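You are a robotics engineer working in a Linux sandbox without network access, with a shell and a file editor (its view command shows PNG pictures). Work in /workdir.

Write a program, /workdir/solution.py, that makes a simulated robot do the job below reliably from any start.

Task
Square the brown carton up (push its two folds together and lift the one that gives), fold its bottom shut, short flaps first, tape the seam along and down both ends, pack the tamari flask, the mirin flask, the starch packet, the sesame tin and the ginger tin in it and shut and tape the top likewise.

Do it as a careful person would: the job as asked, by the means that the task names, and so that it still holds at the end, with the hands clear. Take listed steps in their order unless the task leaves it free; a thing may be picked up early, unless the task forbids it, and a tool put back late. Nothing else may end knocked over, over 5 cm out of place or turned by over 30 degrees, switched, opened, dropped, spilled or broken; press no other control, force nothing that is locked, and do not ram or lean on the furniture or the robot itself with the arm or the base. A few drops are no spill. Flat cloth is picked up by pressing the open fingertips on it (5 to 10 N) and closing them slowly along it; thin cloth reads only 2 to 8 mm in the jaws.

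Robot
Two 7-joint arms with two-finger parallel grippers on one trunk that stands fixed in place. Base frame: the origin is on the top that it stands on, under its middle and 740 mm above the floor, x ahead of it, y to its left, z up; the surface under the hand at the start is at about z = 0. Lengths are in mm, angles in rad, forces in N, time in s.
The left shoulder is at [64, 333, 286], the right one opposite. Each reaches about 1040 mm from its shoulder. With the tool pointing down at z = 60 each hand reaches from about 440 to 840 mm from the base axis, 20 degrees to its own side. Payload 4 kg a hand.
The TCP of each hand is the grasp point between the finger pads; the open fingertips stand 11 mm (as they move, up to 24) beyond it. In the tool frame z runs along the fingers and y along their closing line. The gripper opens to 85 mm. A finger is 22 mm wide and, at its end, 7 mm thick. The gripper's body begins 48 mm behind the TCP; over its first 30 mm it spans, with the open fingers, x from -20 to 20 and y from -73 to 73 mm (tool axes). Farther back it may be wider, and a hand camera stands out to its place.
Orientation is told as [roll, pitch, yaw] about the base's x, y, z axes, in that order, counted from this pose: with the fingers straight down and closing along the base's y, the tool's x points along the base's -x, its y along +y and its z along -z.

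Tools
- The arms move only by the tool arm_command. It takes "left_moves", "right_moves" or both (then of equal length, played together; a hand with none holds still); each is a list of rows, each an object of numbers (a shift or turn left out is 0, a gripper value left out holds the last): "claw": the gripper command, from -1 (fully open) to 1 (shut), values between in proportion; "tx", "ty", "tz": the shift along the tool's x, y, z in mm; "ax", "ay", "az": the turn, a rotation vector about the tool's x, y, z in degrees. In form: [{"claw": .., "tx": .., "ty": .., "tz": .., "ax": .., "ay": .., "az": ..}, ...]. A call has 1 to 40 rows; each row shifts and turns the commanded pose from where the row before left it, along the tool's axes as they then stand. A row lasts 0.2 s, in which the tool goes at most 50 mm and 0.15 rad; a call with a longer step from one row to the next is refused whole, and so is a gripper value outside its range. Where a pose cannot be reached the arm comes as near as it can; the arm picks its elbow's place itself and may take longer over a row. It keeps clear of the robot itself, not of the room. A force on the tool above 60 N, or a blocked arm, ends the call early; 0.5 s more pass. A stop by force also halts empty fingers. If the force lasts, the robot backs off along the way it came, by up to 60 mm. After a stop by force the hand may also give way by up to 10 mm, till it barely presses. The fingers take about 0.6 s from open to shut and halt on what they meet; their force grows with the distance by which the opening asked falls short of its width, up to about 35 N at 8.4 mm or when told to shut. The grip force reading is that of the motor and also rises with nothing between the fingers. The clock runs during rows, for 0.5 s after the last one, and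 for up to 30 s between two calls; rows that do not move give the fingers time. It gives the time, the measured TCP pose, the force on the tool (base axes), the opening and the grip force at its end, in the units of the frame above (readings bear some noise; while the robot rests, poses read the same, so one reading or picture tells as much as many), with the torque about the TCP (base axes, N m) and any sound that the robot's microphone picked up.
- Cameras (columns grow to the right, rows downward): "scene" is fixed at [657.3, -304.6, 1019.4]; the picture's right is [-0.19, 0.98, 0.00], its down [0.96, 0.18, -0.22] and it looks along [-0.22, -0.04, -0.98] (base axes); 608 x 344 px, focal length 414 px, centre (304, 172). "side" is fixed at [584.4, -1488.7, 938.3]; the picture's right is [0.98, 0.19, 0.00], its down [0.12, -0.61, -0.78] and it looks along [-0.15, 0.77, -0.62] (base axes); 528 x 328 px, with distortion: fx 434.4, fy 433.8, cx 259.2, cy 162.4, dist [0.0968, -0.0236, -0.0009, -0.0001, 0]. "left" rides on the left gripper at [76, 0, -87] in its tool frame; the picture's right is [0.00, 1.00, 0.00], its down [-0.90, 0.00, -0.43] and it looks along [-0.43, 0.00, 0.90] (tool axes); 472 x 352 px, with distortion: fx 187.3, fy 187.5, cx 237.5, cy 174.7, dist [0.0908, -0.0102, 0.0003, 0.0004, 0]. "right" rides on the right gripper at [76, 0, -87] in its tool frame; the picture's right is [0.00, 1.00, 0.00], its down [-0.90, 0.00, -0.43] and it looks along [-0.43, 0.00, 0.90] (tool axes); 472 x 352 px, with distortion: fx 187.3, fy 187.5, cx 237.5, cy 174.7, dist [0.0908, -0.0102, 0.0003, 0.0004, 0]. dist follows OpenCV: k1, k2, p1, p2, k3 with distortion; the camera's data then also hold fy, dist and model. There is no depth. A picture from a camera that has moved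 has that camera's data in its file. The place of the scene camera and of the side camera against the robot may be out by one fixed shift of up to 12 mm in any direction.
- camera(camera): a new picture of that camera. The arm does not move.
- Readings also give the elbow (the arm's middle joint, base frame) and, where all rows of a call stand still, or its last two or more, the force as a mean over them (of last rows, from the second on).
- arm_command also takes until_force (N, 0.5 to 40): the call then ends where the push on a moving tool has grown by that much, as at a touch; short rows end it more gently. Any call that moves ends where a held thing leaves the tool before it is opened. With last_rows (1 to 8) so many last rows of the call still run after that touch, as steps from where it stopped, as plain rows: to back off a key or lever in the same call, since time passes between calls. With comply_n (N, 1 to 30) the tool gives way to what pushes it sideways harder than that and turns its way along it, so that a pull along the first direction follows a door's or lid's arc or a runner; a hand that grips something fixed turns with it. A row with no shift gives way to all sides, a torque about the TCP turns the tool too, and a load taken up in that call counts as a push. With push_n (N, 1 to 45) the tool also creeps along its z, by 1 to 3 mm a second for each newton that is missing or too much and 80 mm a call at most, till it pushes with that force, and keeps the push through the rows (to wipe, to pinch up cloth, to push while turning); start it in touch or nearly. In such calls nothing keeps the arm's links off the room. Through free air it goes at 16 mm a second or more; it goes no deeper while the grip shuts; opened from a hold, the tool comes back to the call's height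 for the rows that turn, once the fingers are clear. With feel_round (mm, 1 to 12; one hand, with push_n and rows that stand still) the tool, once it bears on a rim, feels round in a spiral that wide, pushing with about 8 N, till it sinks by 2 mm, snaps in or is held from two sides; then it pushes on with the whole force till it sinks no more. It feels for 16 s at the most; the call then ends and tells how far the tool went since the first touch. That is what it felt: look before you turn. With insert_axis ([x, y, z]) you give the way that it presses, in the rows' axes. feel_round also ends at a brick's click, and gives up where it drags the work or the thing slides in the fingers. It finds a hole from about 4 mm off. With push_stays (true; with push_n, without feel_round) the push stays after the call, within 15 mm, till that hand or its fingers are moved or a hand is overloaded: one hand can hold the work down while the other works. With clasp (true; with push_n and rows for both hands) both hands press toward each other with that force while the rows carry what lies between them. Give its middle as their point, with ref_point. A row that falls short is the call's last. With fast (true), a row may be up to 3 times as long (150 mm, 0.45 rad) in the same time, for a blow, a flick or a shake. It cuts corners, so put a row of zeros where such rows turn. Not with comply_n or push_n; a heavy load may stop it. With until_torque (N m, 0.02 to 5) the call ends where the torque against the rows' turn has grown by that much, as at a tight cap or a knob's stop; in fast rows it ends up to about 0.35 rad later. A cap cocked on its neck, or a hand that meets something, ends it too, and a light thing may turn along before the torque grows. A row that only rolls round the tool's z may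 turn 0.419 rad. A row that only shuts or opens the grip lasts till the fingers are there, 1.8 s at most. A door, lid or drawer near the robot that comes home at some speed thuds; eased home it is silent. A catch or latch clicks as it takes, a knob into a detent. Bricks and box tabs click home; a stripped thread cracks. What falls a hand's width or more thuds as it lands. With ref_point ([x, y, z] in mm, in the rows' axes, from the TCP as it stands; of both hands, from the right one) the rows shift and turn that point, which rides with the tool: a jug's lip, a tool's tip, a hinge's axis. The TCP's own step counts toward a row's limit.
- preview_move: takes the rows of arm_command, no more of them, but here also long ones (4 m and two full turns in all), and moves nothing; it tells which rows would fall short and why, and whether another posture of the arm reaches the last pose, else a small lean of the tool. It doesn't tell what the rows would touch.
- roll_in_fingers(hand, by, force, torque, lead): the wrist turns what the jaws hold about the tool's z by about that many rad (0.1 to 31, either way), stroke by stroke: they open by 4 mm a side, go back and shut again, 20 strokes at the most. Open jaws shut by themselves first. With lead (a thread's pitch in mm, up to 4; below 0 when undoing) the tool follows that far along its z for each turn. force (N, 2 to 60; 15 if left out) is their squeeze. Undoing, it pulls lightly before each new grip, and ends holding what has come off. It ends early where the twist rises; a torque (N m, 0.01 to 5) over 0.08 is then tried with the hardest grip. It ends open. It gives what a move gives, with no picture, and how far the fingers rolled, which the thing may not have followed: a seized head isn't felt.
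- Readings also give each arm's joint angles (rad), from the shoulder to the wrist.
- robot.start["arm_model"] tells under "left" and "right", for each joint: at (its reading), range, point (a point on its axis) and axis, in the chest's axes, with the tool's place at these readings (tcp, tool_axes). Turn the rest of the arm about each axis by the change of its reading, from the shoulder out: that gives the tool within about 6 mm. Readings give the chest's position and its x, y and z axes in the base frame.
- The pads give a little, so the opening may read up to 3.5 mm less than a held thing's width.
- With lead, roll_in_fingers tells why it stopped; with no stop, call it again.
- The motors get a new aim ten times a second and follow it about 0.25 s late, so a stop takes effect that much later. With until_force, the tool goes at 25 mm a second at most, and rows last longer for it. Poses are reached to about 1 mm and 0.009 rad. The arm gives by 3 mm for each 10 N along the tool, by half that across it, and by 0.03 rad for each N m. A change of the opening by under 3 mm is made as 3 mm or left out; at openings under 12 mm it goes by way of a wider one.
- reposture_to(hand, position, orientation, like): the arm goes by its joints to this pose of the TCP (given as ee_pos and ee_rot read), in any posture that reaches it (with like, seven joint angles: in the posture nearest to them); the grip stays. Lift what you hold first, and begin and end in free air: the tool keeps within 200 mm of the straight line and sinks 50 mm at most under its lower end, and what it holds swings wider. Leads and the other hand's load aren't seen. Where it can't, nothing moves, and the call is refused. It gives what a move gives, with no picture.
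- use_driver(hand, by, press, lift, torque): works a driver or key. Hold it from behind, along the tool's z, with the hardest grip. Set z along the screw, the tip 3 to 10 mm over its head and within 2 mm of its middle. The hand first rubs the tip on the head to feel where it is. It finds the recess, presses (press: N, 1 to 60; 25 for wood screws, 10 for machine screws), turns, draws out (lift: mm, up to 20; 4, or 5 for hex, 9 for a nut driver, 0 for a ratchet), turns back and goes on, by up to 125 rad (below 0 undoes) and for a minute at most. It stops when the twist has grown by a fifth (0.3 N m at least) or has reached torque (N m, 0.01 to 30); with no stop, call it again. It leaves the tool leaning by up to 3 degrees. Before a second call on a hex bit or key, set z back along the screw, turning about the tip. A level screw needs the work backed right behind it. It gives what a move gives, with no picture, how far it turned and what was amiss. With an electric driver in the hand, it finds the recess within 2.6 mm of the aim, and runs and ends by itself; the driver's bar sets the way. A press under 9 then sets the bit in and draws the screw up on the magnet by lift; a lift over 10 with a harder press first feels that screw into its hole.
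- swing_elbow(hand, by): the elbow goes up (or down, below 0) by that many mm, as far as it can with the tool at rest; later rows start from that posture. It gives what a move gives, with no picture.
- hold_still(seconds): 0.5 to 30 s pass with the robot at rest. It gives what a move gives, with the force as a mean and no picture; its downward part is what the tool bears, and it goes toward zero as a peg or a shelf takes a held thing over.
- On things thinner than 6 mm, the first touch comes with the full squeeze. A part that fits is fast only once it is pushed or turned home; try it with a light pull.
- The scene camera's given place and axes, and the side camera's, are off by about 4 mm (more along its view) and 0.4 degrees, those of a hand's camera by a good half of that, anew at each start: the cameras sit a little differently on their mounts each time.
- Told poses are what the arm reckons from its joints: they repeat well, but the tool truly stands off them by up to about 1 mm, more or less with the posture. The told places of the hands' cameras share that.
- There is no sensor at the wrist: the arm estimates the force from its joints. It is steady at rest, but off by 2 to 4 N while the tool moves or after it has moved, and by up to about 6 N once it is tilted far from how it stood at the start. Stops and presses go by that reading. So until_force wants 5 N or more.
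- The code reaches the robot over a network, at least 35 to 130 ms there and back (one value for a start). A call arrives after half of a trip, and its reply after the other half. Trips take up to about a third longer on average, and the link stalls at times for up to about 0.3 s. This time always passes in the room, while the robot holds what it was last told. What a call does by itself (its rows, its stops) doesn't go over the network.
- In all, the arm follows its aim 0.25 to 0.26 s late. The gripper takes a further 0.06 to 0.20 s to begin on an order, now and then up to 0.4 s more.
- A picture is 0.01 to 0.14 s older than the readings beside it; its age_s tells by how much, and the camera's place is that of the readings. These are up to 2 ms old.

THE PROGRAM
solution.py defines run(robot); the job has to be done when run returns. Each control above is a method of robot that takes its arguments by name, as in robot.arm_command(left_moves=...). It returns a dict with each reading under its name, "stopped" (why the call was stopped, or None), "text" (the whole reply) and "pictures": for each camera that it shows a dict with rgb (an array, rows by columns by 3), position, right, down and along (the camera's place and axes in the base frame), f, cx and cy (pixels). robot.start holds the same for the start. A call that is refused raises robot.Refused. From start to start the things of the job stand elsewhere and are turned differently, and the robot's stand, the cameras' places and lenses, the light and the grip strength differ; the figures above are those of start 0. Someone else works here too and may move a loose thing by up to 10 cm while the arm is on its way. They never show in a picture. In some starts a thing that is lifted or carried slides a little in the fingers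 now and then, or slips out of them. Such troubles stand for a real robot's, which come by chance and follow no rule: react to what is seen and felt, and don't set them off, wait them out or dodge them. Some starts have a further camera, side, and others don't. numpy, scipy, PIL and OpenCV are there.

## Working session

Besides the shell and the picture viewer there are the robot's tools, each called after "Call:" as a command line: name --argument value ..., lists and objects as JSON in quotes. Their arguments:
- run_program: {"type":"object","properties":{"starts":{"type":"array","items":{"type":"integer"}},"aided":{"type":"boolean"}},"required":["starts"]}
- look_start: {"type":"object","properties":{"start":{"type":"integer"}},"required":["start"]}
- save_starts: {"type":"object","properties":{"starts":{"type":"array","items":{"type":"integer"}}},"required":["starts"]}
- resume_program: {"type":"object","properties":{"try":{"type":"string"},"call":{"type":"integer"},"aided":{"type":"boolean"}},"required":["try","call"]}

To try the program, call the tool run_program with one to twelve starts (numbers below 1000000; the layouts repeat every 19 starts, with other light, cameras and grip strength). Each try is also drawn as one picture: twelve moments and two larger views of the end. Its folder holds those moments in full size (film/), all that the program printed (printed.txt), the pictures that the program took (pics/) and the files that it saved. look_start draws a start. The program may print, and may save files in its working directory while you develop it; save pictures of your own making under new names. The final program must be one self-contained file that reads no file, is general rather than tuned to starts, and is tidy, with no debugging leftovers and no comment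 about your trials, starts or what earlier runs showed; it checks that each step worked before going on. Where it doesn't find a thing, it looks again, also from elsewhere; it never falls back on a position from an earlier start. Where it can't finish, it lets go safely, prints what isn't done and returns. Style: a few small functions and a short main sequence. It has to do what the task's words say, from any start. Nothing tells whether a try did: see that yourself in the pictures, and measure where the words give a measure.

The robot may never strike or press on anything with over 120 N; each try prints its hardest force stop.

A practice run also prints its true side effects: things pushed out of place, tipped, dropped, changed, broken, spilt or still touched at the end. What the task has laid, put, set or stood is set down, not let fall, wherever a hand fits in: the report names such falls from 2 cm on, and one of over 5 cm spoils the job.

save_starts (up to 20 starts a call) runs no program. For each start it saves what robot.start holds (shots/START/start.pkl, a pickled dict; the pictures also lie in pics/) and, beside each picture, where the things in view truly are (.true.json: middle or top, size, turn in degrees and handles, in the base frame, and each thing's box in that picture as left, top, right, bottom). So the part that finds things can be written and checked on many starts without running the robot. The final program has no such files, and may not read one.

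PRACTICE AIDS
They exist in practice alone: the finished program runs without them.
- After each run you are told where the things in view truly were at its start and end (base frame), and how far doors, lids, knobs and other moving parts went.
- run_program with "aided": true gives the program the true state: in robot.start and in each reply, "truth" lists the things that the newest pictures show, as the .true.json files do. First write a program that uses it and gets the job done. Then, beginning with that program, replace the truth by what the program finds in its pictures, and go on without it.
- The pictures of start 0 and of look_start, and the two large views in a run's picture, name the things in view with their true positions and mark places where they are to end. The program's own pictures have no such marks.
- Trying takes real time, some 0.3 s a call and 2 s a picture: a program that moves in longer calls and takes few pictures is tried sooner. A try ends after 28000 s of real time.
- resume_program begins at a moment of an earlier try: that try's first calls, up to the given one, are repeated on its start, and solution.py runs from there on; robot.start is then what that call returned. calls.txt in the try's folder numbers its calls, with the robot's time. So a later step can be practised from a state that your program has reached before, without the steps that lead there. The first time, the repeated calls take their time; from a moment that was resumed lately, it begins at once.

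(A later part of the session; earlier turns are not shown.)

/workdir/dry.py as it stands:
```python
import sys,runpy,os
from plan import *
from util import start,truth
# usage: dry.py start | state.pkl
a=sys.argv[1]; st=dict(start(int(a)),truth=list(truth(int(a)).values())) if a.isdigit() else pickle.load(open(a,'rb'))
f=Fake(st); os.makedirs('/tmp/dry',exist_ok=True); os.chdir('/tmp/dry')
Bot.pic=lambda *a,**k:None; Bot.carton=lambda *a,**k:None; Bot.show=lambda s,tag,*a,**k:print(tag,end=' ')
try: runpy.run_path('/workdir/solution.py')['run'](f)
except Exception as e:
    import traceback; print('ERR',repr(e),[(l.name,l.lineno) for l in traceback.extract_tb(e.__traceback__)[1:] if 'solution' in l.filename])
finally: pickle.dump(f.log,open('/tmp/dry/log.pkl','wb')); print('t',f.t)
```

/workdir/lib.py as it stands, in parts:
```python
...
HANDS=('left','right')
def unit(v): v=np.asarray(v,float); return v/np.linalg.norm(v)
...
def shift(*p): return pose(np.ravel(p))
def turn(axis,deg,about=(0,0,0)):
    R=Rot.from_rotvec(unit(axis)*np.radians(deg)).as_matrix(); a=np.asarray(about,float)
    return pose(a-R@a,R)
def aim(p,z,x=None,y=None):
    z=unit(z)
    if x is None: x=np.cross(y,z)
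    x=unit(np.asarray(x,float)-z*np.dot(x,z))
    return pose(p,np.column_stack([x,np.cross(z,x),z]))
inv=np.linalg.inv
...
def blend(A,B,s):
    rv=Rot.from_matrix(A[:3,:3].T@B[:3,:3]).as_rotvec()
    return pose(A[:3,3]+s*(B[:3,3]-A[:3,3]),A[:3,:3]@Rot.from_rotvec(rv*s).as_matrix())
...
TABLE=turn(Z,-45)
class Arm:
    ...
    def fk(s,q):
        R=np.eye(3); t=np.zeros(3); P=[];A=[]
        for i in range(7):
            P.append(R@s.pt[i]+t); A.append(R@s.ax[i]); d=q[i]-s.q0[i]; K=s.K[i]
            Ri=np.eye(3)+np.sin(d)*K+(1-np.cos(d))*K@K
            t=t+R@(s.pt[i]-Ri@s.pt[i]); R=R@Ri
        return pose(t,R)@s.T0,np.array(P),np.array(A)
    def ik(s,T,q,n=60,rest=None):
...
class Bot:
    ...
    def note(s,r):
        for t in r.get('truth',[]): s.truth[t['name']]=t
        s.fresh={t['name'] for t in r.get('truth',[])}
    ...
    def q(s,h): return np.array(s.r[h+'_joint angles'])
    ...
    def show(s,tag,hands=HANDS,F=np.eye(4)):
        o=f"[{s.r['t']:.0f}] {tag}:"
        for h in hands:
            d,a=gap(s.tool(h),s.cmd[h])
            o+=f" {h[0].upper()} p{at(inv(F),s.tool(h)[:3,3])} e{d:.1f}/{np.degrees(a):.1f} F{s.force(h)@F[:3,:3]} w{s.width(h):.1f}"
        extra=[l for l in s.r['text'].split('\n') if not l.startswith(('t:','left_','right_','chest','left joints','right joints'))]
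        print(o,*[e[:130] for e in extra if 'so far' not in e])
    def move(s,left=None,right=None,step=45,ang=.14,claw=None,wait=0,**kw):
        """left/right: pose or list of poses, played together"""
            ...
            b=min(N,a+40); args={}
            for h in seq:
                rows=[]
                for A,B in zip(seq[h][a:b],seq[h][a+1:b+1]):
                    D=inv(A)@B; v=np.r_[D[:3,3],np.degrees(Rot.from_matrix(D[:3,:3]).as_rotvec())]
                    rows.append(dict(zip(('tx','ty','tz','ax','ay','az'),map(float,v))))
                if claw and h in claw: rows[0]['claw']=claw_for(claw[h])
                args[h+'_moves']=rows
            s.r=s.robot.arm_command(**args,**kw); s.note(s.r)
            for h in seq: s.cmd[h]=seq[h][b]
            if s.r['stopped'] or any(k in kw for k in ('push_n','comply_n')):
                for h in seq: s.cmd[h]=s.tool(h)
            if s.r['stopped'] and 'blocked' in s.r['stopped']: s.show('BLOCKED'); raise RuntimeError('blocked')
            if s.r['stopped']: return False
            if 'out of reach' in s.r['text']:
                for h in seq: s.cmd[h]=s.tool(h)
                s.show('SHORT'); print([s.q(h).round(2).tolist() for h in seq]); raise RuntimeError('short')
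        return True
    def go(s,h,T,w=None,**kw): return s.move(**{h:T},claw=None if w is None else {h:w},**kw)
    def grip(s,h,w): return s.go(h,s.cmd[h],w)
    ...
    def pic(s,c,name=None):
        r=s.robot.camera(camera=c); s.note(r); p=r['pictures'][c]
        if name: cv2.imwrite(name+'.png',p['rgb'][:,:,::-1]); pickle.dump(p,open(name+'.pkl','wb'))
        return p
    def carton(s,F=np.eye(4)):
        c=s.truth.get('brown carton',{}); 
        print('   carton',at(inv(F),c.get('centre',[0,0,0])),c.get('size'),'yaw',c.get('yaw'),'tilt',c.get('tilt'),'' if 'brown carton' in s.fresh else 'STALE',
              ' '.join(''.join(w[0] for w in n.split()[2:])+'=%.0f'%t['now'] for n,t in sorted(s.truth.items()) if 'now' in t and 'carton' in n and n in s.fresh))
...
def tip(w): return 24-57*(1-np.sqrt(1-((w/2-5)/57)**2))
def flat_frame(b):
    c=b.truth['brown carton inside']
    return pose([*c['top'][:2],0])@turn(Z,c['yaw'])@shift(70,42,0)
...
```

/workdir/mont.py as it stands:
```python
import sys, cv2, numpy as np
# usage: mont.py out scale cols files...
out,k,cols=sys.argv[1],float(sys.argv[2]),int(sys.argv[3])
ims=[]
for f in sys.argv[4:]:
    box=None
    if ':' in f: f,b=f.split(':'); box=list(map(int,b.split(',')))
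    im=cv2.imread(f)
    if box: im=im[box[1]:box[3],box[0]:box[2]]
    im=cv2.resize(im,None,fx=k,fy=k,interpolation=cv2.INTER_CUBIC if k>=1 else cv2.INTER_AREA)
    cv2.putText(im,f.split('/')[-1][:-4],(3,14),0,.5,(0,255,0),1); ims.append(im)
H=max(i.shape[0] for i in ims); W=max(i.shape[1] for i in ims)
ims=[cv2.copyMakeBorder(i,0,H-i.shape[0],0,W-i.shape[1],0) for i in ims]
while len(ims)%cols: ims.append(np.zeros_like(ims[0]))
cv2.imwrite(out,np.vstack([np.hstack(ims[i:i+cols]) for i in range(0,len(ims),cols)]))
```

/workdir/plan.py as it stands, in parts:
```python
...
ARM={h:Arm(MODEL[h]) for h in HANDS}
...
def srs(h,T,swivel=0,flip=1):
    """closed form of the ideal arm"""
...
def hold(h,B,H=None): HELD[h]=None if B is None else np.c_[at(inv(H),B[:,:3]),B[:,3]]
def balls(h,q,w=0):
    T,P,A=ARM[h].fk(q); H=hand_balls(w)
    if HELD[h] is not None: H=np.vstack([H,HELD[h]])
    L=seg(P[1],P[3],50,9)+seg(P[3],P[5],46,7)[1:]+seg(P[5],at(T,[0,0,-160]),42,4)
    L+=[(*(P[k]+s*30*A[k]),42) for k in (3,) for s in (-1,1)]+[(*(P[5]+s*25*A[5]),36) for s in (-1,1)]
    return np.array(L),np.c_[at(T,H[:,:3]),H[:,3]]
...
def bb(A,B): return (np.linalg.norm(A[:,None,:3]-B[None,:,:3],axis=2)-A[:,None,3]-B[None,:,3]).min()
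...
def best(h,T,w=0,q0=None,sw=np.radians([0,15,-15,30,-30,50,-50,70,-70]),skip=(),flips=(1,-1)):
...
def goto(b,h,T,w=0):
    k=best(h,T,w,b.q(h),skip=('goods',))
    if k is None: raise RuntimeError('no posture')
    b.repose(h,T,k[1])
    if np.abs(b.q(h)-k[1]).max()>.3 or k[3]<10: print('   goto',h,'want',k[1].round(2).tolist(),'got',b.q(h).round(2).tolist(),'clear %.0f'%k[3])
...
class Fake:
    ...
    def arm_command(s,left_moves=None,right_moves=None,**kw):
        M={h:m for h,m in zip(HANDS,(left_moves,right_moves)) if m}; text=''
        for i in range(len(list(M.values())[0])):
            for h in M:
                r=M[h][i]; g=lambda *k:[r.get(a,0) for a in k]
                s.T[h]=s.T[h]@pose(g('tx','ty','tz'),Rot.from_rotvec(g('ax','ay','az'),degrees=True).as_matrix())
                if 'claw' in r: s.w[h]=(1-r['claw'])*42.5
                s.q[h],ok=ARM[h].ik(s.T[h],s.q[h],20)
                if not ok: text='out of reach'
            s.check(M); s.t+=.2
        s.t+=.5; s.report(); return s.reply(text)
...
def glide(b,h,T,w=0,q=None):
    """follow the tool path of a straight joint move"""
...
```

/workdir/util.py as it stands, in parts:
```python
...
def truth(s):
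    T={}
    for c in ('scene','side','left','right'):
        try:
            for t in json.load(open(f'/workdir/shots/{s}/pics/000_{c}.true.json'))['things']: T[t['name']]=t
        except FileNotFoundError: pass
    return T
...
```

```bash
cd /workdir; cat >> lib.py <<'E'
def true_frame(b):
    """front wall's middle; x toward the right wall, y toward the top flaps, z inward"""
    t=b.truth; y=-unit(t['brown carton left wall']['axis'] if 'brown carton left wall' in b.fresh else t['brown carton back wall']['axis'])
    for n,s in (('front top',1),('front bottom',-1),('back bottom',1),('back top',-1)):
        if f'brown carton {n} flap' in b.fresh: x=s*unit(t[f'brown carton {n} flap']['axis']); break
    return aim(t['brown carton']['centre'],np.cross(x,y),x=x)
def panels(K,th):
    """frames of the four walls (middle of the board; y toward the top flaps, z inward) of a tube with middle K"""
    d=70*np.array([np.cos(np.radians(th)),0,np.sin(np.radians(th))])
    return {n:K@shift(p)@turn(Y,-a)@shift(0,0,-2) for n,p,a in (('front',-d,0),('right',100*X,th),('back',d,180),('left',-100*X,180+th))}
def flap(W,ang,long=True,end=-1):
    """frame on a flap's hinge: y along the flap, z inward"""
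    return W@turn(Z,0 if end>0 else 180)@shift(0,48 if long else 44,0)@turn(X,ang)
E
cat > t1.py <<'E'
from plan import *
def pinch(Fl,x,d,lean,cam): return Fl@shift(x,d,0)@turn(Z,lean)@aim([0,0,0],-Y,x=cam*X)
for yaw in (-60,-90):
 K=TABLE@shift(230,200,120)@turn(Z,yaw)@turn(X,-90)
 for xf,xb,ll,lr in ((170,270,0,0),(170,230,0,0),(170,200,0,0),(165,200,20,0),(165,200,20,20),(180,160,-20,-20)):
  for cl in (1,-1):
   for cr in (1,-1):
    o=[]
    for th in (2,30,90,150):
        P=panels(K,th)
        L=pinch(flap(P['front'],-5),-(xf-100),55,-ll,cl); R=pinch(flap(P['back'],-26),xb-240,55,-lr,cr)
        a=best('left',L,20,skip=('goods',),flips=(1,)); c=best('right',R,4,skip=('goods',),flips=(1,))
        if not a or not c: o.append(None); continue
        o.append((round(bb(np.vstack(balls('left',a[1],20)),np.vstack(balls('right',c[1],4)))),round(a[3]),round(c[3]),round(a[1][6],1),round(c[1][6],1)))
    print(yaw,xf,xb,ll,lr,cl,cr,str(o[::3]).replace('np.float64',''))
E
python t1.py
```

```text
-60 170 270 0 0 1 1 [(34, 94, 106, (-2.4), (-2.1)), (11, 94, 54, (-2.6), (-2.3))]
-60 170 270 0 0 1 -1 [(11, 94, 106, (-2.4), (1.0)), (11, 94, 51, (-2.6), (0.8))]
-60 170 270 0 0 -1 1 [(12, 94, 106, (0.8), (-2.1)), (11, 94, 54, (0.5), (-2.3))]
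-60 170 270 0 0 -1 -1 [(10, 94, 106, (0.8), (1.0)), (11, 94, 51, (0.5), (0.8))]
-60 170 230 0 0 1 1 [(18, 94, 98, (-2.4), (-2.2)), (34, 94, 23, (-2.6), (-2.5))]
-60 170 230 0 0 1 -1 [(9, 94, 98, (-2.4), (0.9)), (34, 94, 20, (-2.6), (0.6))]
-60 170 230 0 0 -1 1 [(11, 94, 98, (0.8), (-2.2)), (34, 94, 23, (0.5), (-2.5))]
-60 170 230 0 0 -1 -1 [(9, 94, 98, (0.8), (0.9)), (34, 94, 20, (0.5), (0.6))]
-60 170 200 0 0 1 1 [(-6, 94, 100, (-2.4), (-2.2)), (-15, 94, -7, (-2.6), (-2.4))]
-60 170 200 0 0 1 -1 [(-6, 94, 100, (-2.4), (0.9)), (-15, 94, -10, (-2.6), (0.7))]
-60 170 200 0 0 -1 1 [(-6, 94, 100, (0.8), (-2.2)), (-15, 94, -7, (0.5), (-2.4))]
-60 170 200 0 0 -1 -1 [(-6, 94, 100, (0.8), (0.9)), (-15, 94, -10, (0.5), (0.7))]
-60 165 200 20 0 1 1 [(9, 71, 100, (-1.8), (-2.2)), (59, 94, -7, (-2.2), (-2.4))]
-60 165 200 20 0 1 -1 [(7, 71, 100, (-1.8), (0.9)), (59, 94, -10, (-2.2), (0.7))]
-60 165 200 20 0 -1 1 [(9, 71, 100, (1.3), (-2.2)), (59, 94, -7, (0.9), (-2.4))]
-60 165 200 20 0 -1 -1 [(7, 71, 100, (1.3), (0.9)), (59, 94, -10, (0.9), (0.7))]
-60 165 200 20 20 1 1 [(4, 71, 99, (-1.8), (-1.9)), (91, 94, 47, (-2.2), (-2.2))]
-60 165 200 20 20 1 -1 [(4, 71, 99, (-1.8), (1.2)), (96, 94, 32, (-2.2), (0.5))]
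-60 165 200 20 20 -1 1 [(4, 71, 99, (1.3), (-1.9)), (92, 94, 47, (0.9), (-2.2))]
-60 165 200 20 20 -1 -1 [(4, 71, 99, (1.3), (1.2)), (105, 94, 32, (0.9), (0.5))]
-60 180 160 -20 -20 1 1 [(0, 94, 4, (-2.6), (-2.6)), None]
-60 180 160 -20 -20 1 -1 [(0, 94, 4, (-2.6), (0.5)), None]
-60 180 160 -20 -20 -1 1 [(0, 94, 4, (0.5), (-2.6)), None]
-60 180 160 -20 -20 -1 -1 [(0, 94, 4, (0.5), (0.5)), None]
-90 170 270 0 0 1 1 [(33, 94, 138, (-1.8), (-2.5)), (100, 95, 68, (-2.1), (-2.6))]
-90 170 270 0 0 1 -1 [(10, 94, 143, (-1.8), (0.7)), (101, 95, 69, (-2.1), (0.6))]
-90 170 270 0 0 -1 1 [(11, 94, 138, (1.4), (-2.5)), (100, 95, 68, (1.0), (-2.6))]
-90 170 270 0 0 -1 -1 [(10, 94, 143, (1.4), (0.7)), (110, 95, 69, (1.0), (0.6))]
-90 170 230 0 0 1 1 [(17, 94, 133, (-1.8), (-2.5)), (108, 95, 63, (-2.1), (-2.6))]
-90 170 230 0 0 1 -1 [(8, 94, 121, (-1.8), (0.6)), (108, 95, 54, (-2.1), (0.5))]
-90 170 230 0 0 -1 1 [(10, 94, 133, (1.4), (-2.5)), (101, 95, 63, (1.0), (-2.6))]
-90 170 230 0 0 -1 -1 [(8, 94, 121, (1.4), (0.6)), (101, 95, 54, (1.0), (0.5))]
-90 170 200 0 0 1 1 [(-6, 94, 122, (-1.8), (-2.6)), (101, 95, 48, (-2.1), (-2.7))]
-90 170 200 0 0 1 -1 [(-6, 94, 110, (-1.8), (0.6)), (140, 95, 32, (-2.1), (0.1))]
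-90 170 200 0 0 -1 1 [(-6, 94, 122, (1.4), (-2.6)), (93, 95, 48, (1.0), (-2.7))]
-90 170 200 0 0 -1 -1 [(-6, 94, 110, (1.4), (0.6)), (130, 95, 32, (1.0), (0.1))]
-90 165 200 20 0 1 1 [(9, 57, 122, (-1.2), (-2.6)), (109, 94, 48, (-1.5), (-2.7))]
-90 165 200 20 0 1 -1 [(6, 57, 110, (-1.2), (0.6)), (112, 94, 32, (-1.5), (0.1))]
-90 165 200 20 0 -1 1 [(9, 57, 122, (1.9), (-2.6)), (117, 94, 48, (1.6), (-2.7))]
-90 165 200 20 0 -1 -1 [(6, 57, 110, (1.9), (0.6)), (129, 94, 32, (1.6), (0.1))]
-90 165 200 20 20 1 1 [(4, 57, 139, (-1.2), (-2.2)), (90, 94, 65, (-1.5), (-2.4))]
-90 165 200 20 20 1 -1 [(4, 57, 126, (-1.2), (0.9)), (103, 94, 62, (-1.5), (0.8))]
-90 165 200 20 20 -1 1 [(4, 57, 139, (1.9), (-2.2)), (97, 94, 65, (1.6), (-2.4))]
-90 165 200 20 20 -1 -1 [(4, 57, 126, (1.9), (0.9)), (112, 94, 62, (1.6), (0.8))]
-90 180 160 -20 -20 1 1 [(3, 94, 56, (-2.2), (-2.6)), (57, 70, -67, (-2.4), (-2.9))]
-90 180 160 -20 -20 1 -1 [(2, 94, 63, (-2.2), (0.4)), (74, 70, -65, (-2.4), (0.2))]
-90 180 160 -20 -20 -1 1 [(3, 94, 56, (0.9), (-2.6)), (41, 70, -67, (0.7), (-2.9))]
-90 180 160 -20 -20 -1 -1 [(2, 94, 63, (0.9), (0.4)), (54, 70, -65, (0.7), (0.2))]
```

```bash
cd /workdir; cat >> plan.py <<'E'
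def pinch(Fl,x,d,lean=0,cam=1): return Fl@shift(x,d,0)@turn(Z,lean)@aim([0,0,0],-Y,x=cam*X)
FLAT=np.array([(x,y,0,8) for x in (-165,-85,0,85,165) for y in (-115,-40,40,115)],float)
E
cat > solution.py <<'E'
import sys; sys.path.insert(0,'/workdir')
from plan import *
def run(robot):
    b=Bot(robot); C=flat_frame(b); R='right'; L='left'
    def st(tag,cam='side'): b.show(tag,F=K); print('     M',*[np.array(b.r[h+'_wrist_torque'])@K[:3,:3]*1000 for h in HANDS]); b.pic(cam,tag); b.carton(K)
    def straddle(a,w,press):
        return C@shift(60,-40,13-press)@turn(X,-a)@aim([0,-w/2,tip(w)],-Z,x=X)
    T=straddle(-5,85,0)
    goto(b,R,shift(0,0,100)@T); b.go(R,[shift(0,0,5)@T,straddle(-5,85,6)],step=20)
    b.go(R,straddle(-5,78,6),74,wait=2)
    for a,w in ((25,72),(45,70),(62,66)): b.go(R,[blend(b.cmd[R],straddle(a,w+4,6),.5),straddle(a,w+4,6)],w,ang=.07)
    b.go(R,straddle(62,85,0),85,wait=3)
    b.go(R,[b.cmd[R]@shift(0,0,-40),shift(0,0,100)@b.cmd[R]@shift(0,0,-40)]); b.pic('side'); b.carton(C)
    if b.real: C=flat_frame(b)
    K=C@shift(0,0,6.5); fa=b.truth['brown carton back bottom flap']['now'] if b.real else -29
    G=pinch(flap(panels(K,2)['back'],fa-2),0,55)
    glide(b,R,shift(0,0,60)@G@shift(0,0,-60)); b.go(R,G@shift(0,0,-60),24); b.go(R,G,step=15); b.grip(R,0); st('pinched')
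    hold(R,FLAT,inv(K)@G)
    b.go(R,shift(0,0,250)@G); st('lifted')
    K=TABLE@shift(230,200,121)@turn(Z,-90)@turn(X,-90)
    G=lambda th: pinch(flap(panels(K,th)['back'],fa),0,55)
    H=lambda th: pinch(flap(panels(K,th)['front'],-3),-70,55)
    b.go(L,shift(0,120,100)@b.cmd[L])
    glide(b,R,shift(0,0,120)@G(2)); b.go(R,G(2),step=20); st('stood')
    hold(R,None)
    b.grip(L,22); glide(b,L,shift(0,0,70)@H(2),22); st('above')
E
python dry.py 3
```

```text
   ! 1 r.goods -1
   ! 2 r.goods 0
   ! 3 r.goods 1
   ! 4 r.goods 7; r.table 19
   ! 5 r.goods 16; r.table 6; r.leaflet 13
   ! 6 r.goods 17; r.table 11
   ! 7 r.goods 22
   ! 8 r.goods -16
   ! 9 r.goods 13
   ! 10 r.goods 5; r.table 17
   ! 11 r.goods 4
pinched      M [0. 0. 0.] [0. 0. 0.]
   ! 12 r.goods -2
lifted      M [0. 0. 0.] [0. 0. 0.]
   ! 14 r.leaflet2 14; r.goods -25; r.leaflet 5
   ! 15 r.leaflet -27; r.goods -10; r.leaflet2 -39; r.joint 13 [-0.63, 0.6, -1.64, 1.74, 0.11, 1.34, 2.93]; r.arms -6
   glide right want [-0.55, 0.84, -1.87, 1.74, 0.37, 1.4, 2.6] got [-0.63, 0.6, -1.64, 1.74, 0.11, 1.34, 2.93]
   ! 16 r.joint 11 [-0.55, 0.7, -1.48, 1.95, 0.22, 1.06, 2.94]; r.arms 5
stood      M [0. 0. 0.] [0. 0. 0.]
   glide left want [0.97, 0.25, 0.0, 1.61, 0.01, 1.23, -1.76] got [1.42, 0.27, 0.58, 1.63, -0.15, 1.24, -1.59]
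above      M [0. 0. 0.] [0. 0. 0.]
t 53.900000000000205
```

```bash
cd /workdir; python - <<'E'
import re
s=open('solution.py').read()
s=s.replace("fa-2),0,55)","fa-2),0,55,0,-1)").replace("fa),0,55)","fa),0,55,0,-1)").replace("['front'],-3)","['front'],-6)")
s=s.replace("    glide(b,R,shift(0,0,120)@G(2)); b.go","    V=TABLE@shift(620,-100,370)@turn(Z,-10)@turn(X,-90)@inv(K)@G(2)\n    b.go(R,[V,TABLE@shift(420,80,370)@turn(Z,-70)@turn(X,-90)@inv(K)@G(2),shift(0,0,150)@G(2)]); b.go")
s=s.replace("b.go(L,shift(0,120,100)@b.cmd[L])","glide(b,L,TABLE@aim([-20,200,400],-Z,x=Y))")
open('solution.py','w').write(s)
E
python dry.py 3
```

```text
   ! 1 r.goods -1
   ! 2 r.goods 0
   ! 3 r.goods 1
   ! 4 r.goods 7; r.table 19
   ! 5 r.goods 16; r.table 6; r.leaflet 13
   ! 6 r.goods 17; r.table 11
   ! 7 r.goods 22
   ! 8 r.goods -25
   glide right want [-1.35, 0.95, 0.0, 1.49, -0.91, 1.4, -2.2] got [-1.01, 1.02, 0.61, 1.51, -1.24, 1.76, -2.02]
   ! 9 r.goods 13
   ! 10 r.goods 5; r.table 17
   ! 11 r.goods 4
pinched      M [0. 0. 0.] [0. 0. 0.]
   ! 12 r.goods -2; r.joint 21 [-0.89, 0.73, 0.65, 1.49, -1.21, 1.83, -2.33]
lifted      M [0. 0. 0.] [0. 0. 0.]
   glide left want [0.65, -0.33, -0.32, 1.8, -0.1, 1.65, -1.75] got [1.08, -0.3, -0.07, 1.8, -0.02, 1.64, -1.93]
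   ! 15 r.joint 3 [0.24, 0.71, 1.57, 0.94, -0.41, 2.01, -3.02]; r.self -36; r.col -3
SHORT [[0.19, 1.45, 3.02, 2.17, 0.77, 2.01, -2.16]]
ERR RuntimeError('short') [('run', 25)]
t 44.9000000000001
```

```bash
cd /workdir; python - <<'E'
s=open('plan.py').read()
s=s.replace("s.q[h],ok=ARM[h].ik(s.T[h],s.q[h],20)","s.q[h],ok=follow(h,s.T[h],s.q[h])")
s+='''
def follow(h,T,q,gain=.1):
    """stand-in for the robot's own choice of elbow"""
    F,P,A=ARM[h].fk(q); n=np.linalg.svd(np.vstack([np.cross(A,F[:3,3]-P).T/300,A.T]))[2][-1]
    e=ARM[h].fk(q+.01*n)[1][3]-P[3]
    return ARM[h].ik(T,q+n*np.clip(gain*e[2]/2,-.05,.05),20)
'''
open('plan.py','w').write(s)
s=open('lib.py').read()
s=s.replace("            s.r=s.robot.arm_command(**args,**kw); s.note(s.r)\n","""            q0={h:s.q(h) for h in seq}; s.r=s.robot.arm_command(**args,**kw); s.note(s.r)
            if s.real:
                with open('paths.log','ab') as f: pickle.dump([(h,q0[h],seq[h][a:b+1],s.q(h)) for h in seq],f)
""")
open('lib.py','w').write(s)
E
python dry.py 3 | tail -n +8
```

```text
   ! 8 r.goods -18
   ! 9 r.goods 13
   ! 10 r.goods 5; r.table 17
   ! 11 r.goods 4
pinched      M [0. 0. 0.] [0. 0. 0.]
   ! 12 r.goods -2
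lifted      M [0. 0. 0.] [0. 0. 0.]
   glide left want [0.65, -0.33, -0.32, 1.8, -0.1, 1.65, -1.75] got [1.05, -0.31, -0.09, 1.8, -0.03, 1.64, -1.92]
   ! 15 r.joint 3 [0.34, 0.74, 1.59, 0.97, -0.28, 1.97, -3.02]; r.self -50; r.col -24
SHORT [[-0.12, 1.61, 3.02, 2.2, 0.67, 1.85, -1.86]]
ERR RuntimeError('short') [('run', 25)]
t 45.90000000000011
```

```bash
cd /workdir; sed -i 's/,0,55,0,-1)/,0,55)/g' solution.py; python dry.py 3 | tail -n +8
```

```text
   ! 8 r.goods -4
   glide right want [-1.35, 0.95, 0.0, 1.49, -0.91, 1.4, 0.94] got [-1.56, 0.99, -0.36, 1.48, -0.68, 1.24, 0.77]
   ! 9 r.goods 13
   ! 10 r.goods 5; r.table 17
   ! 11 r.goods 4
pinched      M [0. 0. 0.] [0. 0. 0.]
   ! 12 r.goods -2
lifted      M [0. 0. 0.] [0. 0. 0.]
   glide left want [0.65, -0.33, -0.32, 1.8, -0.1, 1.65, -1.75] got [1.05, -0.31, -0.09, 1.8, -0.03, 1.64, -1.92]
   ! 15 r.joint 3 [-0.62, 0.32, -1.33, 1.66, -0.19, 1.45, -3.02]
SHORT [[-0.62, 0.32, -1.33, 1.66, -0.19, 1.45, -3.02]]
ERR RuntimeError('short') [('run', 25)]
t 43.10000000000007
```

```bash
cd /workdir; cat > t1.py <<'E'
from plan import *
np.set_printoptions(precision=2)
K=TABLE@shift(230,200,121)@turn(Z,-90)@turn(X,-90)
G=pinch(flap(panels(K,2)['back'],-29),0,55)
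for u,v,z,y in ((620,-100,370,-10),(520,0,370,-40),(420,80,370,-70),(230,200,270,-90),(230,200,121,-90),(230,200,121,-60)):
    T=TABLE@shift(u,v,z)@turn(Z,y)@turn(X,-90)@inv(K)@G
    print(u,v,[srs('right',T,s) for s in (0,.4,-.4)])
E
python t1.py
```

```text
620 -100 [array([-0.26,  0.53,  0.  ,  0.77,  0.46,  2.14, -0.51]), array([-0.5 ,  0.56, -0.58,  0.77,  0.72,  2.24, -0.68]), array([-0.03,  0.56,  0.58,  0.77,  0.19,  2.09, -0.32])]
520 0 [array([-0.18,  0.49,  0.  ,  0.82,  0.18,  2.31, -1.21]), array([-0.45,  0.53, -0.61,  0.82,  0.36,  2.36, -1.46]), array([ 0.08,  0.53,  0.61,  0.82, -0.02,  2.29, -0.97])]
420 80 [array([-0.12,  0.29,  0.  ,  1.13, -0.19,  2.2 , -1.96]), array([-0.63,  0.37, -0.85,  1.13, -0.04,  2.17, -2.26]), array([ 0.4 ,  0.37,  0.85,  1.13, -0.32,  2.26, -1.67])]
230 200 [array([ 0.39,  0.1 ,  0.  ,  1.69, -0.46,  1.57, -2.69]), array([-0.69,  0.28, -1.37,  1.69, -0.23,  1.45, -3.01]), array([ 1.46,  0.28,  1.37,  1.69, -0.65,  1.75, -2.4 ])]
230 200 [array([ 0.39,  0.26, -0.  ,  2.02, -0.52,  1.13, -2.45]), array([-0.37,  0.41, -1.01,  2.02, -0.18,  1.  , -2.86]), array([ 1.15,  0.41,  1.01,  2.02, -0.75,  1.36, -2.13])]
230 200 [array([ 0.45,  0.46, -0.  ,  1.71, -0.33,  1.38, -2.15]), array([-0.04,  0.55, -0.75,  1.71, -0.04,  1.32, -2.5 ]), array([ 0.94,  0.55,  0.75,  1.71, -0.58,  1.53, -1.85])]
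```

```bash
cd /workdir; python - <<'E'
s=open('solution.py').read()
a=s.index("    V=TABLE@"); e=s.index("b.go(R,G(2),step=20)")
s=s[:a]+"    V=lambda u,v,y: TABLE@shift(u,v,310)@turn(Z,y)@aim([0,0,0],-Z,x=X)\n    b.go(R,[V(680,-120,-10),V(400,30,-60),V(310,100,-90),shift(0,0,60)@G(2)]); "+s[e:]
s=s.replace("glide(b,L,TABLE@aim([-20,200,400],-Z,x=Y))","glide(b,L,TABLE@aim([80,240,400],-Z,x=Y))")
open('solution.py','w').write(s)
E
python dry.py 3 | tail -n +15
```

```text
lifted      M [0. 0. 0.] [0. 0. 0.]
   glide left want [0.92, -0.1, 0.0, 1.65, 0.0, 1.59, -1.7] got [1.29, -0.11, 0.33, 1.66, 0.04, 1.59, -1.75]
   ! 15 r.joint 5 [-0.15, -0.0, -0.8, 1.85, -0.0, 1.29, -3.01]
stood      M [0. 0. 0.] [0. 0. 0.]
   glide left want [0.98, 0.21, 0.0, 1.67, 0.02, 1.16, -1.77] got [1.26, 0.21, 0.34, 1.68, -0.06, 1.16, -1.69]
above      M [0. 0. 0.] [0. 0. 0.]
t 46.4000000000001
```

```bash
cd /workdir; sed -i 's/V(400,30,-60),V(310,100,-90)/V(480,60,-35),V(320,190,-70)/; s/shift(230,200,121)@turn(Z,-90)/shift(230,225,121)@turn(Z,-75)/' solution.py; python dry.py 3 | tail -n +15
```

```text
lifted      M [0. 0. 0.] [0. 0. 0.]
   glide left want [0.92, -0.1, 0.0, 1.65, 0.0, 1.59, -1.7] got [1.29, -0.11, 0.33, 1.66, 0.04, 1.59, -1.75]
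   ! 15 r.leaflet -0; r.wall -21
stood      M [0. 0. 0.] [0. 0. 0.]
   glide left want [0.94, 0.21, 0.0, 1.68, 0.05, 1.16, -2.01] got [1.24, 0.21, 0.37, 1.69, -0.04, 1.16, -1.92]
above      M [0. 0. 0.] [0. 0. 0.]
t 46.200000000000095
```

```bash
cd /workdir; sed -i 's/V(480,60,-35),V(320,190,-70)/V(490,20,-35),V(330,150,-65)/' solution.py; python dry.py 3 | tail -n +15
```

```text
lifted      M [0. 0. 0.] [0. 0. 0.]
   glide left want [0.92, -0.1, 0.0, 1.65, 0.0, 1.59, -1.7] got [1.29, -0.11, 0.33, 1.66, 0.04, 1.59, -1.75]
   ! 15 r.leaflet 14; r.wall 20
stood      M [0. 0. 0.] [0. 0. 0.]
   glide left want [0.94, 0.21, 0.0, 1.68, 0.05, 1.16, -2.01] got [1.24, 0.21, 0.37, 1.69, -0.04, 1.16, -1.92]
above      M [0. 0. 0.] [0. 0. 0.]
t 46.200000000000095
```

Call:
run_program --starts '[3]' --aided true

```text
start 3: the program ran to its end; ended at 56 s after 24 calls; force stops 0; side effects: carton back bottom is still touched; picture: runs/030_start3/film.png
truly, at the start (base frame, mm): brown carton middle [422.0, -502.0, 2.0], turned -53.0 degrees; tamari flask middle [211.0, -491.0, 17.0], turned -105.0 degrees; brown carton inside top [389.0, -527.0, 74.0], turned -53.0 degrees; mirin flask middle [281.0, -375.0, 17.0], turned -45.0 degrees; starch packet middle [331.0, -287.0, 18.0], turned 30.0 degrees; sesame tin middle [398.0, -211.0, 19.0], turned -22.0 degrees; ginger tin middle [503.0, -323.0, 20.0], turned -163.0 degrees; brown carton left wall middle [404.0, -478.0, 8.0], turned to 2.0 degrees (shut 90.0, open 0.0); brown carton left bottom flap middle [340.0, -526.0, 8.0], turned to 0.0 degrees (shut 90.0, open 0.0); brown carton left top flap middle [468.0, -430.0, 8.0], turned to 0.0 degrees (shut 90.0, open 0.0); brown carton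 front bottom flap middle [355.0, -552.0, 2.0], turned to 0.0 degrees (shut 90.0, open 0.0); brown carton front top flap middle [490.0, -452.0, 2.0], turned to 0.0 degrees (shut 90.0, open 0.0); brown carton back wall middle [506.0, -614.0, 11.0], turned to 178.0 degrees (shut 90.0, open 0.0); brown carton back bottom flap middle [439.0, -664.0, 11.0], turned to 0.0 degrees (shut 90.0, open 0.0); brown carton back top flap middle [573.0, -564.0, 11.0], turned to 0.0 degrees (shut 90.0, open 0.0); brown carton right wall middle [524.0, -639.0, 4.0], turned to 2.0 degrees (shut 90.0, open 0.0)
truly, at the end (base frame, mm): brown carton middle [345.0, 64.0, 121.0], turned -120.0 degrees; tamari flask middle [211.0, -491.0, 17.0], turned -105.0 degrees; brown carton inside top [411.0, 26.0, 156.0], turned -120.0 degrees; mirin flask middle [281.0, -375.0, 17.0], turned -45.0 degrees; starch packet middle [331.0, -287.0, 18.0], turned 30.0 degrees; sesame tin middle [398.0, -211.0, 19.0], turned -22.0 degrees; ginger tin middle [503.0, -323.0, 20.0], turned -163.0 degrees; brown carton back bottom flap middle [306.0, -74.0, 200.0], turned to -22.7 degrees (shut 90.0, open 0.0); brown carton right bottom flap middle [271.0, -89.0, 200.0], turned to 0.1 degrees (shut 90.0, open 0.0); brown carton back wall middle [288.0, -64.0, 120.0], turned to 175.7 degrees (shut 90.0, open 0.0); brown carton right wall middle [265.0, -86.0, 121.0], turned to 4.3 degrees (shut 90.0, open 0.0); brown carton front bottom flap middle [352.0, 60.0, 204.0], turned to 0.0 degrees (shut 90.0, open 0.0); brown carton left bottom flap middle [375.0, 82.0, 199.0], turned to 0.0 degrees (shut 90.0, open 0.0); brown carton back top flap middle [281.0, -61.0, 36.0], turned to 0.0 degrees (shut 90.0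, open 0.0); brown carton left wall middle [368.0, 85.0, 120.0], turned to 4.3 degrees (shut 90.0, open 0.0); brown carton front top flap middle [339.0, 67.0, 37.0], turned to 0.3 degrees (shut 90.0, open 0.0)
truly, parts that move: brown carton left wall turns from 90 (shut) to 0 (open) degrees: 2 at the start, 2 to 5.7 on the way, 4.3 at the end; brown carton left bottom flap turns from 90 (shut) to 0 (open) degrees: 0 at the start, 0 to 0 on the way, 0 at the end; brown carton left top flap turns from 90 (shut) to 0 (open) degrees: 0 at the start, 0 to 0 on the way, 0 at the end; brown carton front bottom flap turns from 90 (shut) to 0 (open) degrees: 0 at the start, 0 to 0 on the way, 0 at the end; brown carton front top flap turns from 90 (shut) to 0 (open) degrees: 0 at the start, 0 to 0.3 on the way, 0.3 at the end; brown carton back wall turns from 90 (shut) to 0 (open) degrees: 178 at the start, 174.3 to 178 on the way, 175.7 at the end; brown carton back bottom flap turns from 90 (shut) to 0 (open) degrees: 0 at the start, -45.4 to 0 on the way, -22.7 at the end; brown carton back top flap turns from 90 (shut) to 0 (open) degrees: 0 at the start, 0 to 0 on the way, 0 at the end
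   carton [-72.9  14.    2. ] [200.0, 96.0, 4.0] yaw -52.0 tilt 0  bbf=-28 btf=0 bw=178 fbf=0 lbf=0 lw=2 rbf=0 rtf=0 rw=2
[31] pinched: L p[-465.   235.8  252.6] e0.1/0.0 F[ 0.1 -0.1 -0.2] w85.2 R p[ 69.8 -95.2  31.1] e0.9/0.4 F[-0.6  0.2  0.1] w3.6
     M [  1.7 -14.   20. ] [ 263.5 -231.2 -230. ]
   carton [-70.2   0.   -4.5] [200.0, 96.0, 4.0] yaw -52.0 tilt 0  bbf=-30 btf=0 bw=178 fbf=0 lbf=0 lw=2 rbf=0 rtf=0 rw=2
[33] lifted: L p[-465.   235.9  252.5] e0.2/0.0 F[ 0.1 -0.1 -0.2] w85.2 R p[ 69.8 -95.  281.7] e0.7/0.5 F[-0.8 -0.5 -2. ] w3.6
     M [  9.6 -20.2  20. ] [ 182.2  -91.6 -310. ]
   carton [-69.   -3.4 228.5] [200.0, 96.0, 4.0] yaw -52.0 tilt 9  bbf=-21 btf=0 bw=174 fbf=0 lbf=0 lw=6 rbf=0 rtf=0 rw=6
   glide left want [0.92, -0.1, 0.0, 1.65, 0.0, 1.59, -1.7] got [1.33, -0.12, 0.36, 1.66, 0.04, 1.59, -1.76]
[52] stood: L p[ -53.  -278.9 -141.8] e0.9/0.2 F[ 0.7 -0.3  0.8] w85.2 R p[ 69.  -94.9  30.6] e2.0/0.2 F[-0.5  0.3  0.1] w3.6
     M [-44.  -30.  136.2] [ 41. -40. -11.]
   carton [-70.1   1.  -13.6] [200.0, 96.0, 4.0] yaw -120.0 tilt 95  bbf=-23 btf=0 bw=176 fbf=0 ftf=0 lbf=0 lw=4 rbf=0 rw=4
   glide left want [0.94, 0.21, 0.0, 1.68, 0.05, 1.16, -2.01] got [1.24, 0.21, 0.37, 1.69, -0.04, 1.16, -1.92]
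[56] above: L p[  -0.3 -172.3  -10.4] e0.5/0.2 F[0.8 0.8 0.9] w22.0 R p[ 69.2 -94.9  30.5] e1.9/0.2 F[-0.8 -0.1  0.4] w3.6
     M [-71.  -90.   62.9] [  45.  -130.   -77.9]
   carton [-70.1   0.  -13.6] [200.0, 96.0, 4.0] yaw -120.0 tilt 95  bbf=-23 btf=0 bw=176 fbf=0 ftf=0 lbf=0 lw=4 rbf=0 rw=4
```

```bash
cd /workdir; cat > solution.py <<'E'
import sys; sys.path.insert(0,'/workdir')
from plan import *
def run(robot):
    b=Bot(robot); R='right'; L='left'
    def st(tag,cam='side'): b.show(tag,F=K); print('     M',*[(np.array(b.r[h+'_wrist_torque'])@K[:3,:3]*1000).round(-1) for h in HANDS]); b.pic(cam,tag); b.carton(K)
    K=TABLE@shift(230,225,121)@turn(Z,-75)@turn(X,-90)
    G=lambda th: pinch(flap(panels(K,th)['back'],-28),0,55)
    H=lambda th,a=-3: pinch(flap(panels(K,th)['front'],a),-70,55)
    b.go(L,[shift(0,0,50)@H(2,0),H(2,0)],20,step=15); st('down'); b.grip(L,0); st('shut')
    t0=2
    for th in (15,30,60,90,110,130,150):
        ts=np.linspace(t0,th,5)[1:]; b.move([H(t) for t in ts],[G(t) for t in ts],step=8,wait=4); st(f't{th}'); t0=th
    for th in (120,100,80,60):
        ts=np.linspace(t0,th,5)[1:]; b.move([H(t) for t in ts],[G(t) for t in ts],step=8,wait=4); st(f'r{th}'); t0=th
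    b.grip(L,70); st('free')
E
ls runs/030_start3; cp runs/030_start3/start.state /tmp/x.state
```

```text
above.pkl
above.png
calls.txt
film
film.png
lifted.pkl
lifted.png
paths.log
pics
pinched.pkl
pinched.png
printed.txt
solution.py
start.state
stood.pkl
stood.png
```

Call:
resume_program --try "030_start3" --call 24 --aided true

```text
start 3: the program ran to its end; ended at 88 s after 28 calls; force stops 0; side effects: carton back bottom is still touched; picture: runs/031_start3/film.png
truly, at the start (base frame, mm): brown carton middle [422.0, -502.0, 2.0], turned -53.0 degrees; tamari flask middle [211.0, -491.0, 17.0], turned -105.0 degrees; brown carton inside top [389.0, -527.0, 74.0], turned -53.0 degrees; mirin flask middle [281.0, -375.0, 17.0], turned -45.0 degrees; starch packet middle [331.0, -287.0, 18.0], turned 30.0 degrees; sesame tin middle [398.0, -211.0, 19.0], turned -22.0 degrees; ginger tin middle [503.0, -323.0, 20.0], turned -163.0 degrees; brown carton left wall middle [404.0, -478.0, 8.0], turned to 2.0 degrees (shut 90.0, open 0.0); brown carton left bottom flap middle [340.0, -526.0, 8.0], turned to 0.0 degrees (shut 90.0, open 0.0); brown carton left top flap middle [468.0, -430.0, 8.0], turned to 0.0 degrees (shut 90.0, open 0.0); brown carton front bottom flap middle [355.0, -552.0, 2.0], turned to 0.0 degrees (shut 90.0, open 0.0); brown carton front top flap middle [490.0, -452.0, 2.0], turned to 0.0 degrees (shut 90.0, open 0.0); brown carton back wall middle [506.0, -614.0, 11.0], turned to 178.0 degrees (shut 90.0, open 0.0); brown carton back bottom flap middle [439.0, -664.0, 11.0], turned to 0.0 degrees (shut 90.0, open 0.0); brown carton back top flap middle [573.0, -564.0, 11.0], turned to 0.0 degrees (shut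 90.0, open 0.0); brown carton right wall middle [524.0, -639.0, 4.0], turned to 2.0 degrees (shut 90.0, open 0.0)
truly, at the end (base frame, mm): brown carton middle [281.0, 54.0, 120.0], turned -120.0 degrees; tamari flask middle [211.0, -491.0, 17.0], turned -105.0 degrees; brown carton inside top [344.0, 19.0, 163.0], turned -120.0 degrees; mirin flask middle [281.0, -375.0, 17.0], turned -45.0 degrees; starch packet middle [331.0, -287.0, 18.0], turned 30.0 degrees; sesame tin middle [398.0, -211.0, 19.0], turned -22.0 degrees; ginger tin middle [503.0, -323.0, 20.0], turned -163.0 degrees; brown carton back bottom flap middle [374.0, -74.0, 201.0], turned to -27.9 degrees (shut 90.0, open 0.0); brown carton front bottom flap middle [281.0, 55.0, 204.0], turned to -1.3 degrees (shut 90.0, open 0.0); brown carton right bottom flap middle [269.0, -93.0, 202.0], turned to 0.1 degrees (shut 90.0, open 0.0); brown carton back wall middle [359.0, -66.0, 121.0], turned to 118.2 degrees (shut 90.0, open 0.0); brown carton right wall middle [269.0, -94.0, 122.0], turned to 61.8 degrees (shut 90.0, open 0.0); brown carton left bottom flap middle [371.0, 83.0, 199.0], turned to 0.0 degrees (shut 90.0, open 0.0); brown carton back top flap middle [359.0, -68.0, 38.0], turned to 0.0 degrees (shut 90.0, open 0.0); brown carton left wall middle [371.0, 81.0, 119.0], turned to 61.8 degrees (shut 90.0, open 0.0); brown carton front top flap middle [281.0, 53.0, 36.0], turned to 0.2 degrees (shut 90.0, open 0.0)
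truly, parts that move: brown carton left wall turns from 90 (shut) to 0 (open) degrees: 2 at the start, 2 to 135 on the way, 61.8 at the end; brown carton left bottom flap turns from 90 (shut) to 0 (open) degrees: 0 at the start, 0 to 0 on the way, 0 at the end; brown carton left top flap turns from 90 (shut) to 0 (open) degrees: 0 at the start, 0 to 0 on the way, 0 at the end; brown carton front bottom flap turns from 90 (shut) to 0 (open) degrees: 0 at the start, -2.6 to 0 on the way, -1.3 at the end; brown carton front top flap turns from 90 (shut) to 0 (open) degrees: 0 at the start, 0 to 0.3 on the way, 0.2 at the end; brown carton back wall turns from 90 (shut) to 0 (open) degrees: 178 at the start, 45 to 178 on the way, 118.2 at the end; brown carton back bottom flap turns from 90 (shut) to 0 (open) degrees: 0 at the start, -45.4 to 0 on the way, -27.9 at the end; brown carton back top flap turns from 90 (shut) to 0 (open) degrees: 0 at the start, 0 to 0 on the way, 0 at the end
rton [ -0.4   1.  -70.4] [200.0, 96.0, 4.0] yaw -120.0 tilt 89  bbf=-29 btf=0 bw=90 fbf=-2 lbf=0 lw=90 rbf=0 rtf=0 rw=90
[72] t110: L p[  94.  -103.6  -70.3] e0.8/0.2 F[-2.2  1.3  2.8] w3.6 R p[-23.8 -96.   94. ] e0.7/0.2 F[ 3.1 -0.1  0.1] w3.6
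     M [ -30. -250. -230.] [-210. -230.  270.]
   carton [ 24.    1.  -66.7] [200.0, 96.0, 4.0] yaw -120.0 tilt 89  bbf=-29 btf=0 bw=71 fbf=-2 lbf=0 lw=109 rbf=0 rtf=0 rw=109
[74] t130: L p[ 114.5 -103.   -58.3] e0.5/0.2 F[-2.1 -0.4  3.2] w3.6 R p[-44.7 -95.9  81.9] e0.9/0.2 F[ 3.5 -0.6 -0.6] w3.6
     M [-160. -290.   20.] [ -90. -180.  130.]
   carton [ 44.8   1.  -54.7] [200.0, 96.0, 4.0] yaw -120.0 tilt 89  bbf=-29 btf=0 bw=51 fbf=-2 lbf=0 lw=129 rbf=0 rtf=0 rw=129
[76] t150: L p[ 127.  -102.2  -41.2] e4.0/1.5 F[-8.  -1.9 -2.2] w6.0 R p[-57.9 -95.1  65.5] e4.0/1.3 F[ 8.4 -1.4  4.5] w6.0
     M [-300. -670.  340.] [  30. -830.   50.]
   carton [ 55.7   1.  -49.5] [200.0, 96.0, 4.0] yaw -112.0 tilt 90  bbf=-27 btf=0 bw=45 fbf=-2 lbf=0 lw=135 rbf=0 rtf=0 rw=135
[79] r120: L p[ 105.  -104.   -64.5] e1.5/0.4 F[-0.5 -1.1  2.7] w3.6 R p[-35.6 -96.8  88.8] e0.7/0.4 F[ 1.6 -0.8  1.3] w3.6
     M [ -40. -240. -150.] [-430.  140.  390.]
   carton [ 34.9   1.  -61.5] [200.0, 96.0, 4.0] yaw -120.0 tilt 89  bbf=-29 btf=0 bw=61 fbf=-2 lbf=0 lw=119 rbf=0 rtf=0 rw=119
[82] r100: L p[  82.6 -103.8  -72.7] e1.5/0.4 F[ 1.  -1.   0.7] w3.6 R p[-12.7 -96.6  97.4] e0.8/0.3 F[ 1.   0.9 -0.5] w3.6
     M [ 260. -410.   60.] [-130.  100.  320.]
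   carton [ 13.    1.  -69.6] [200.0, 96.0, 4.0] yaw -120.0 tilt 89  bbf=-29 btf=0 bw=80 fbf=-2 lbf=0 lw=100 rbf=0 rtf=0 rw=100
[84] r80: L p[  58.5 -103.8  -73. ] e1.4/0.3 F[ 0.5 -0.6  1.8] w3.6 R p[ 11.7 -97.1  97.2] e0.9/0.4 F[-0.6 -0.8 -0.8] w3.6
     M [ 150. -340. -170.] [-80. 160. 180.]
   carton [-11.2   1.  -69.7] [200.0, 96.0, 4.0] yaw -120.0 tilt 89  bbf=-29 btf=0 bw=100 fbf=-2 ftf=0 lbf=0 lw=80 rbf=0 rw=80
[86] r60: L p[  35.6 -103.9  -64.8] e1.3/0.3 F[1.6 0.  1.5] w3.6 R p[ 33.8 -96.8  89.1] e1.4/0.1 F[-1.1  0.4  0.4] w3.6
     M [ 200.  -60. -100.] [-210.   70.  270.]
   carton [-34.6   1.  -61.2] [200.0, 96.0, 4.0] yaw -120.0 tilt 90  bbf=-28 btf=0 bw=120 fbf=-3 ftf=0 lbf=0 lw=60 rbf=0 rw=60
[88] free: L p[  35.3 -103.7  -65.2] e0.9/0.3 F[ 0.8  0.2 -0.2] w70.8 R p[ 34.1 -96.7  89.1] e1.2/0.3 F[-0.6  1.3  1. ] w3.6
     M [250. -70.  30.] [-140.  -90. -120.]
   carton [-29.5   1.  -64. ] [200.0, 96.0, 4.0] yaw -120.0 tilt 90  bbf=-28 btf=0 bw=118 fbf=-1 ftf=0 lbf=0 lw=62 rbf=0 rw=62
```

```bash
cd /workdir; head -19 runs/031_start3/printed.txt | cut -c1-160; python mont.py v/a.png 1.6 3 runs/031_start3/{shut,t90,free}.png:100,0,400,220
```

```text
[57] down: L p[   0.2 -103.3   -4.6] e0.3/0.2 F[ 0.1 -1.6  0.4] w18.8 R p[ 69.2 -94.8  30.3] e0.0/0.0 F[-0.8 -0.1  0.4] w3.6
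     M [ 100. -220.  -90.] [  50. -140.  -80.]
   carton [-70.1   0.  -13.6] [200.0, 96.0, 4.0] yaw -120.0 tilt 95  bbf=-23 btf=0 bw=176 fbf=0 ftf=0 lbf=0 lw=4 rbf=0 rw=4
[59] shut: L p[  -0.1 -103.    -4.6] e0.2/0.1 F[-0.2 -1.4  0.2] w3.6 R p[ 69.3 -95.   30.5] e0.3/0.0 F[-0.2 -0.9  0.6] w3.6
     M [  40. -220.  -10.] [ -70. -170.  -30.]
   carton [-70.2   1.   -5.6] [200.0, 96.0, 4.0] yaw -120.0 tilt 92  bbf=-26 btf=0 bw=178 fbf=-2 ftf=0 lbf=0 lw=2 rbf=0 rw=2
[61] t15: L p[   2.5 -103.1  -22.6] e0.4/0.3 F[-0.2  0.8  2. ] w3.6 R p[ 67.3 -96.4  46.1] e0.4/0.2 F[ 0.1  1.7 -1.6] w3.6
     M [ 100. -350.  -30.] [  -0. -170.  -10.]
   carton [-67.1   1.  -18.8] [200.0, 96.0, 4.0] yaw -120.0 tilt 88  bbf=-30 btf=0 bw=165 fbf=-2 lbf=0 lw=15 rbf=0 rtf=0 rw=15
[63] t30: L p[  10.  -102.8  -39.3] e0.8/0.3 F[-0.   0.2  1.6] w3.6 R p[ 60.3 -96.7  63.4] e0.7/0.2 F[-0.2 -0.4  0.3] w3.6
     M [ -40. -230.   80.] [-200. -110.   30.]
   carton [-60.4   2.  -34.5] [200.0, 96.0, 4.0] yaw -120.0 tilt 89  bbf=-30 btf=0 bw=150 fbf=-2 lbf=0 lw=30 rbf=0 rtf=0 rw=30
[66] t60: L p[  34.6 -103.   -64.5] e1.1/0.3 F[-0.4  1.   2.1] w3.6 R p[ 34.3 -96.4  88.9] e0.9/0.2 F[ 1.8 -0.6  1.5] w3.6
     M [ 140. -270.  -10.] [-250. -230.  340.]
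   carton [-35.4   1.  -61.7] [200.0, 96.0, 4.0] yaw -120.0 tilt 89  bbf=-29 btf=0 bw=120 fbf=-2 ftf=0 lbf=0 lw=60 rbf=0 rw=60
[69] t90: L p[  69.7 -103.2  -74.1] e0.9/0.2 F[-0.5  0.3  2.6] w3.6 R p[  0.  -96.6  98.3] e0.4/0.2 F[ 2.6  0.8 -1.4] w3.6
     M [ 110. -250.   40.] [-150.   40.  300.]
   carton [ -0.4   1.  -70.4] [200.0, 96.0, 4.0] yaw -120.0 tilt 89  bbf=-29 btf=0 bw=90 fbf=-2 lbf=0 lw=90 rbf=0 rtf=0 rw=90
[72] t110: L p[  94.  -103.6  -70.3] e0.8/0.2 F[-2.2  1.3  2.8] w3.6 R p[-23.8 -96.   94. ] e0.7/0.2 F[ 3.1 -0.1  0.1] w3.6
```

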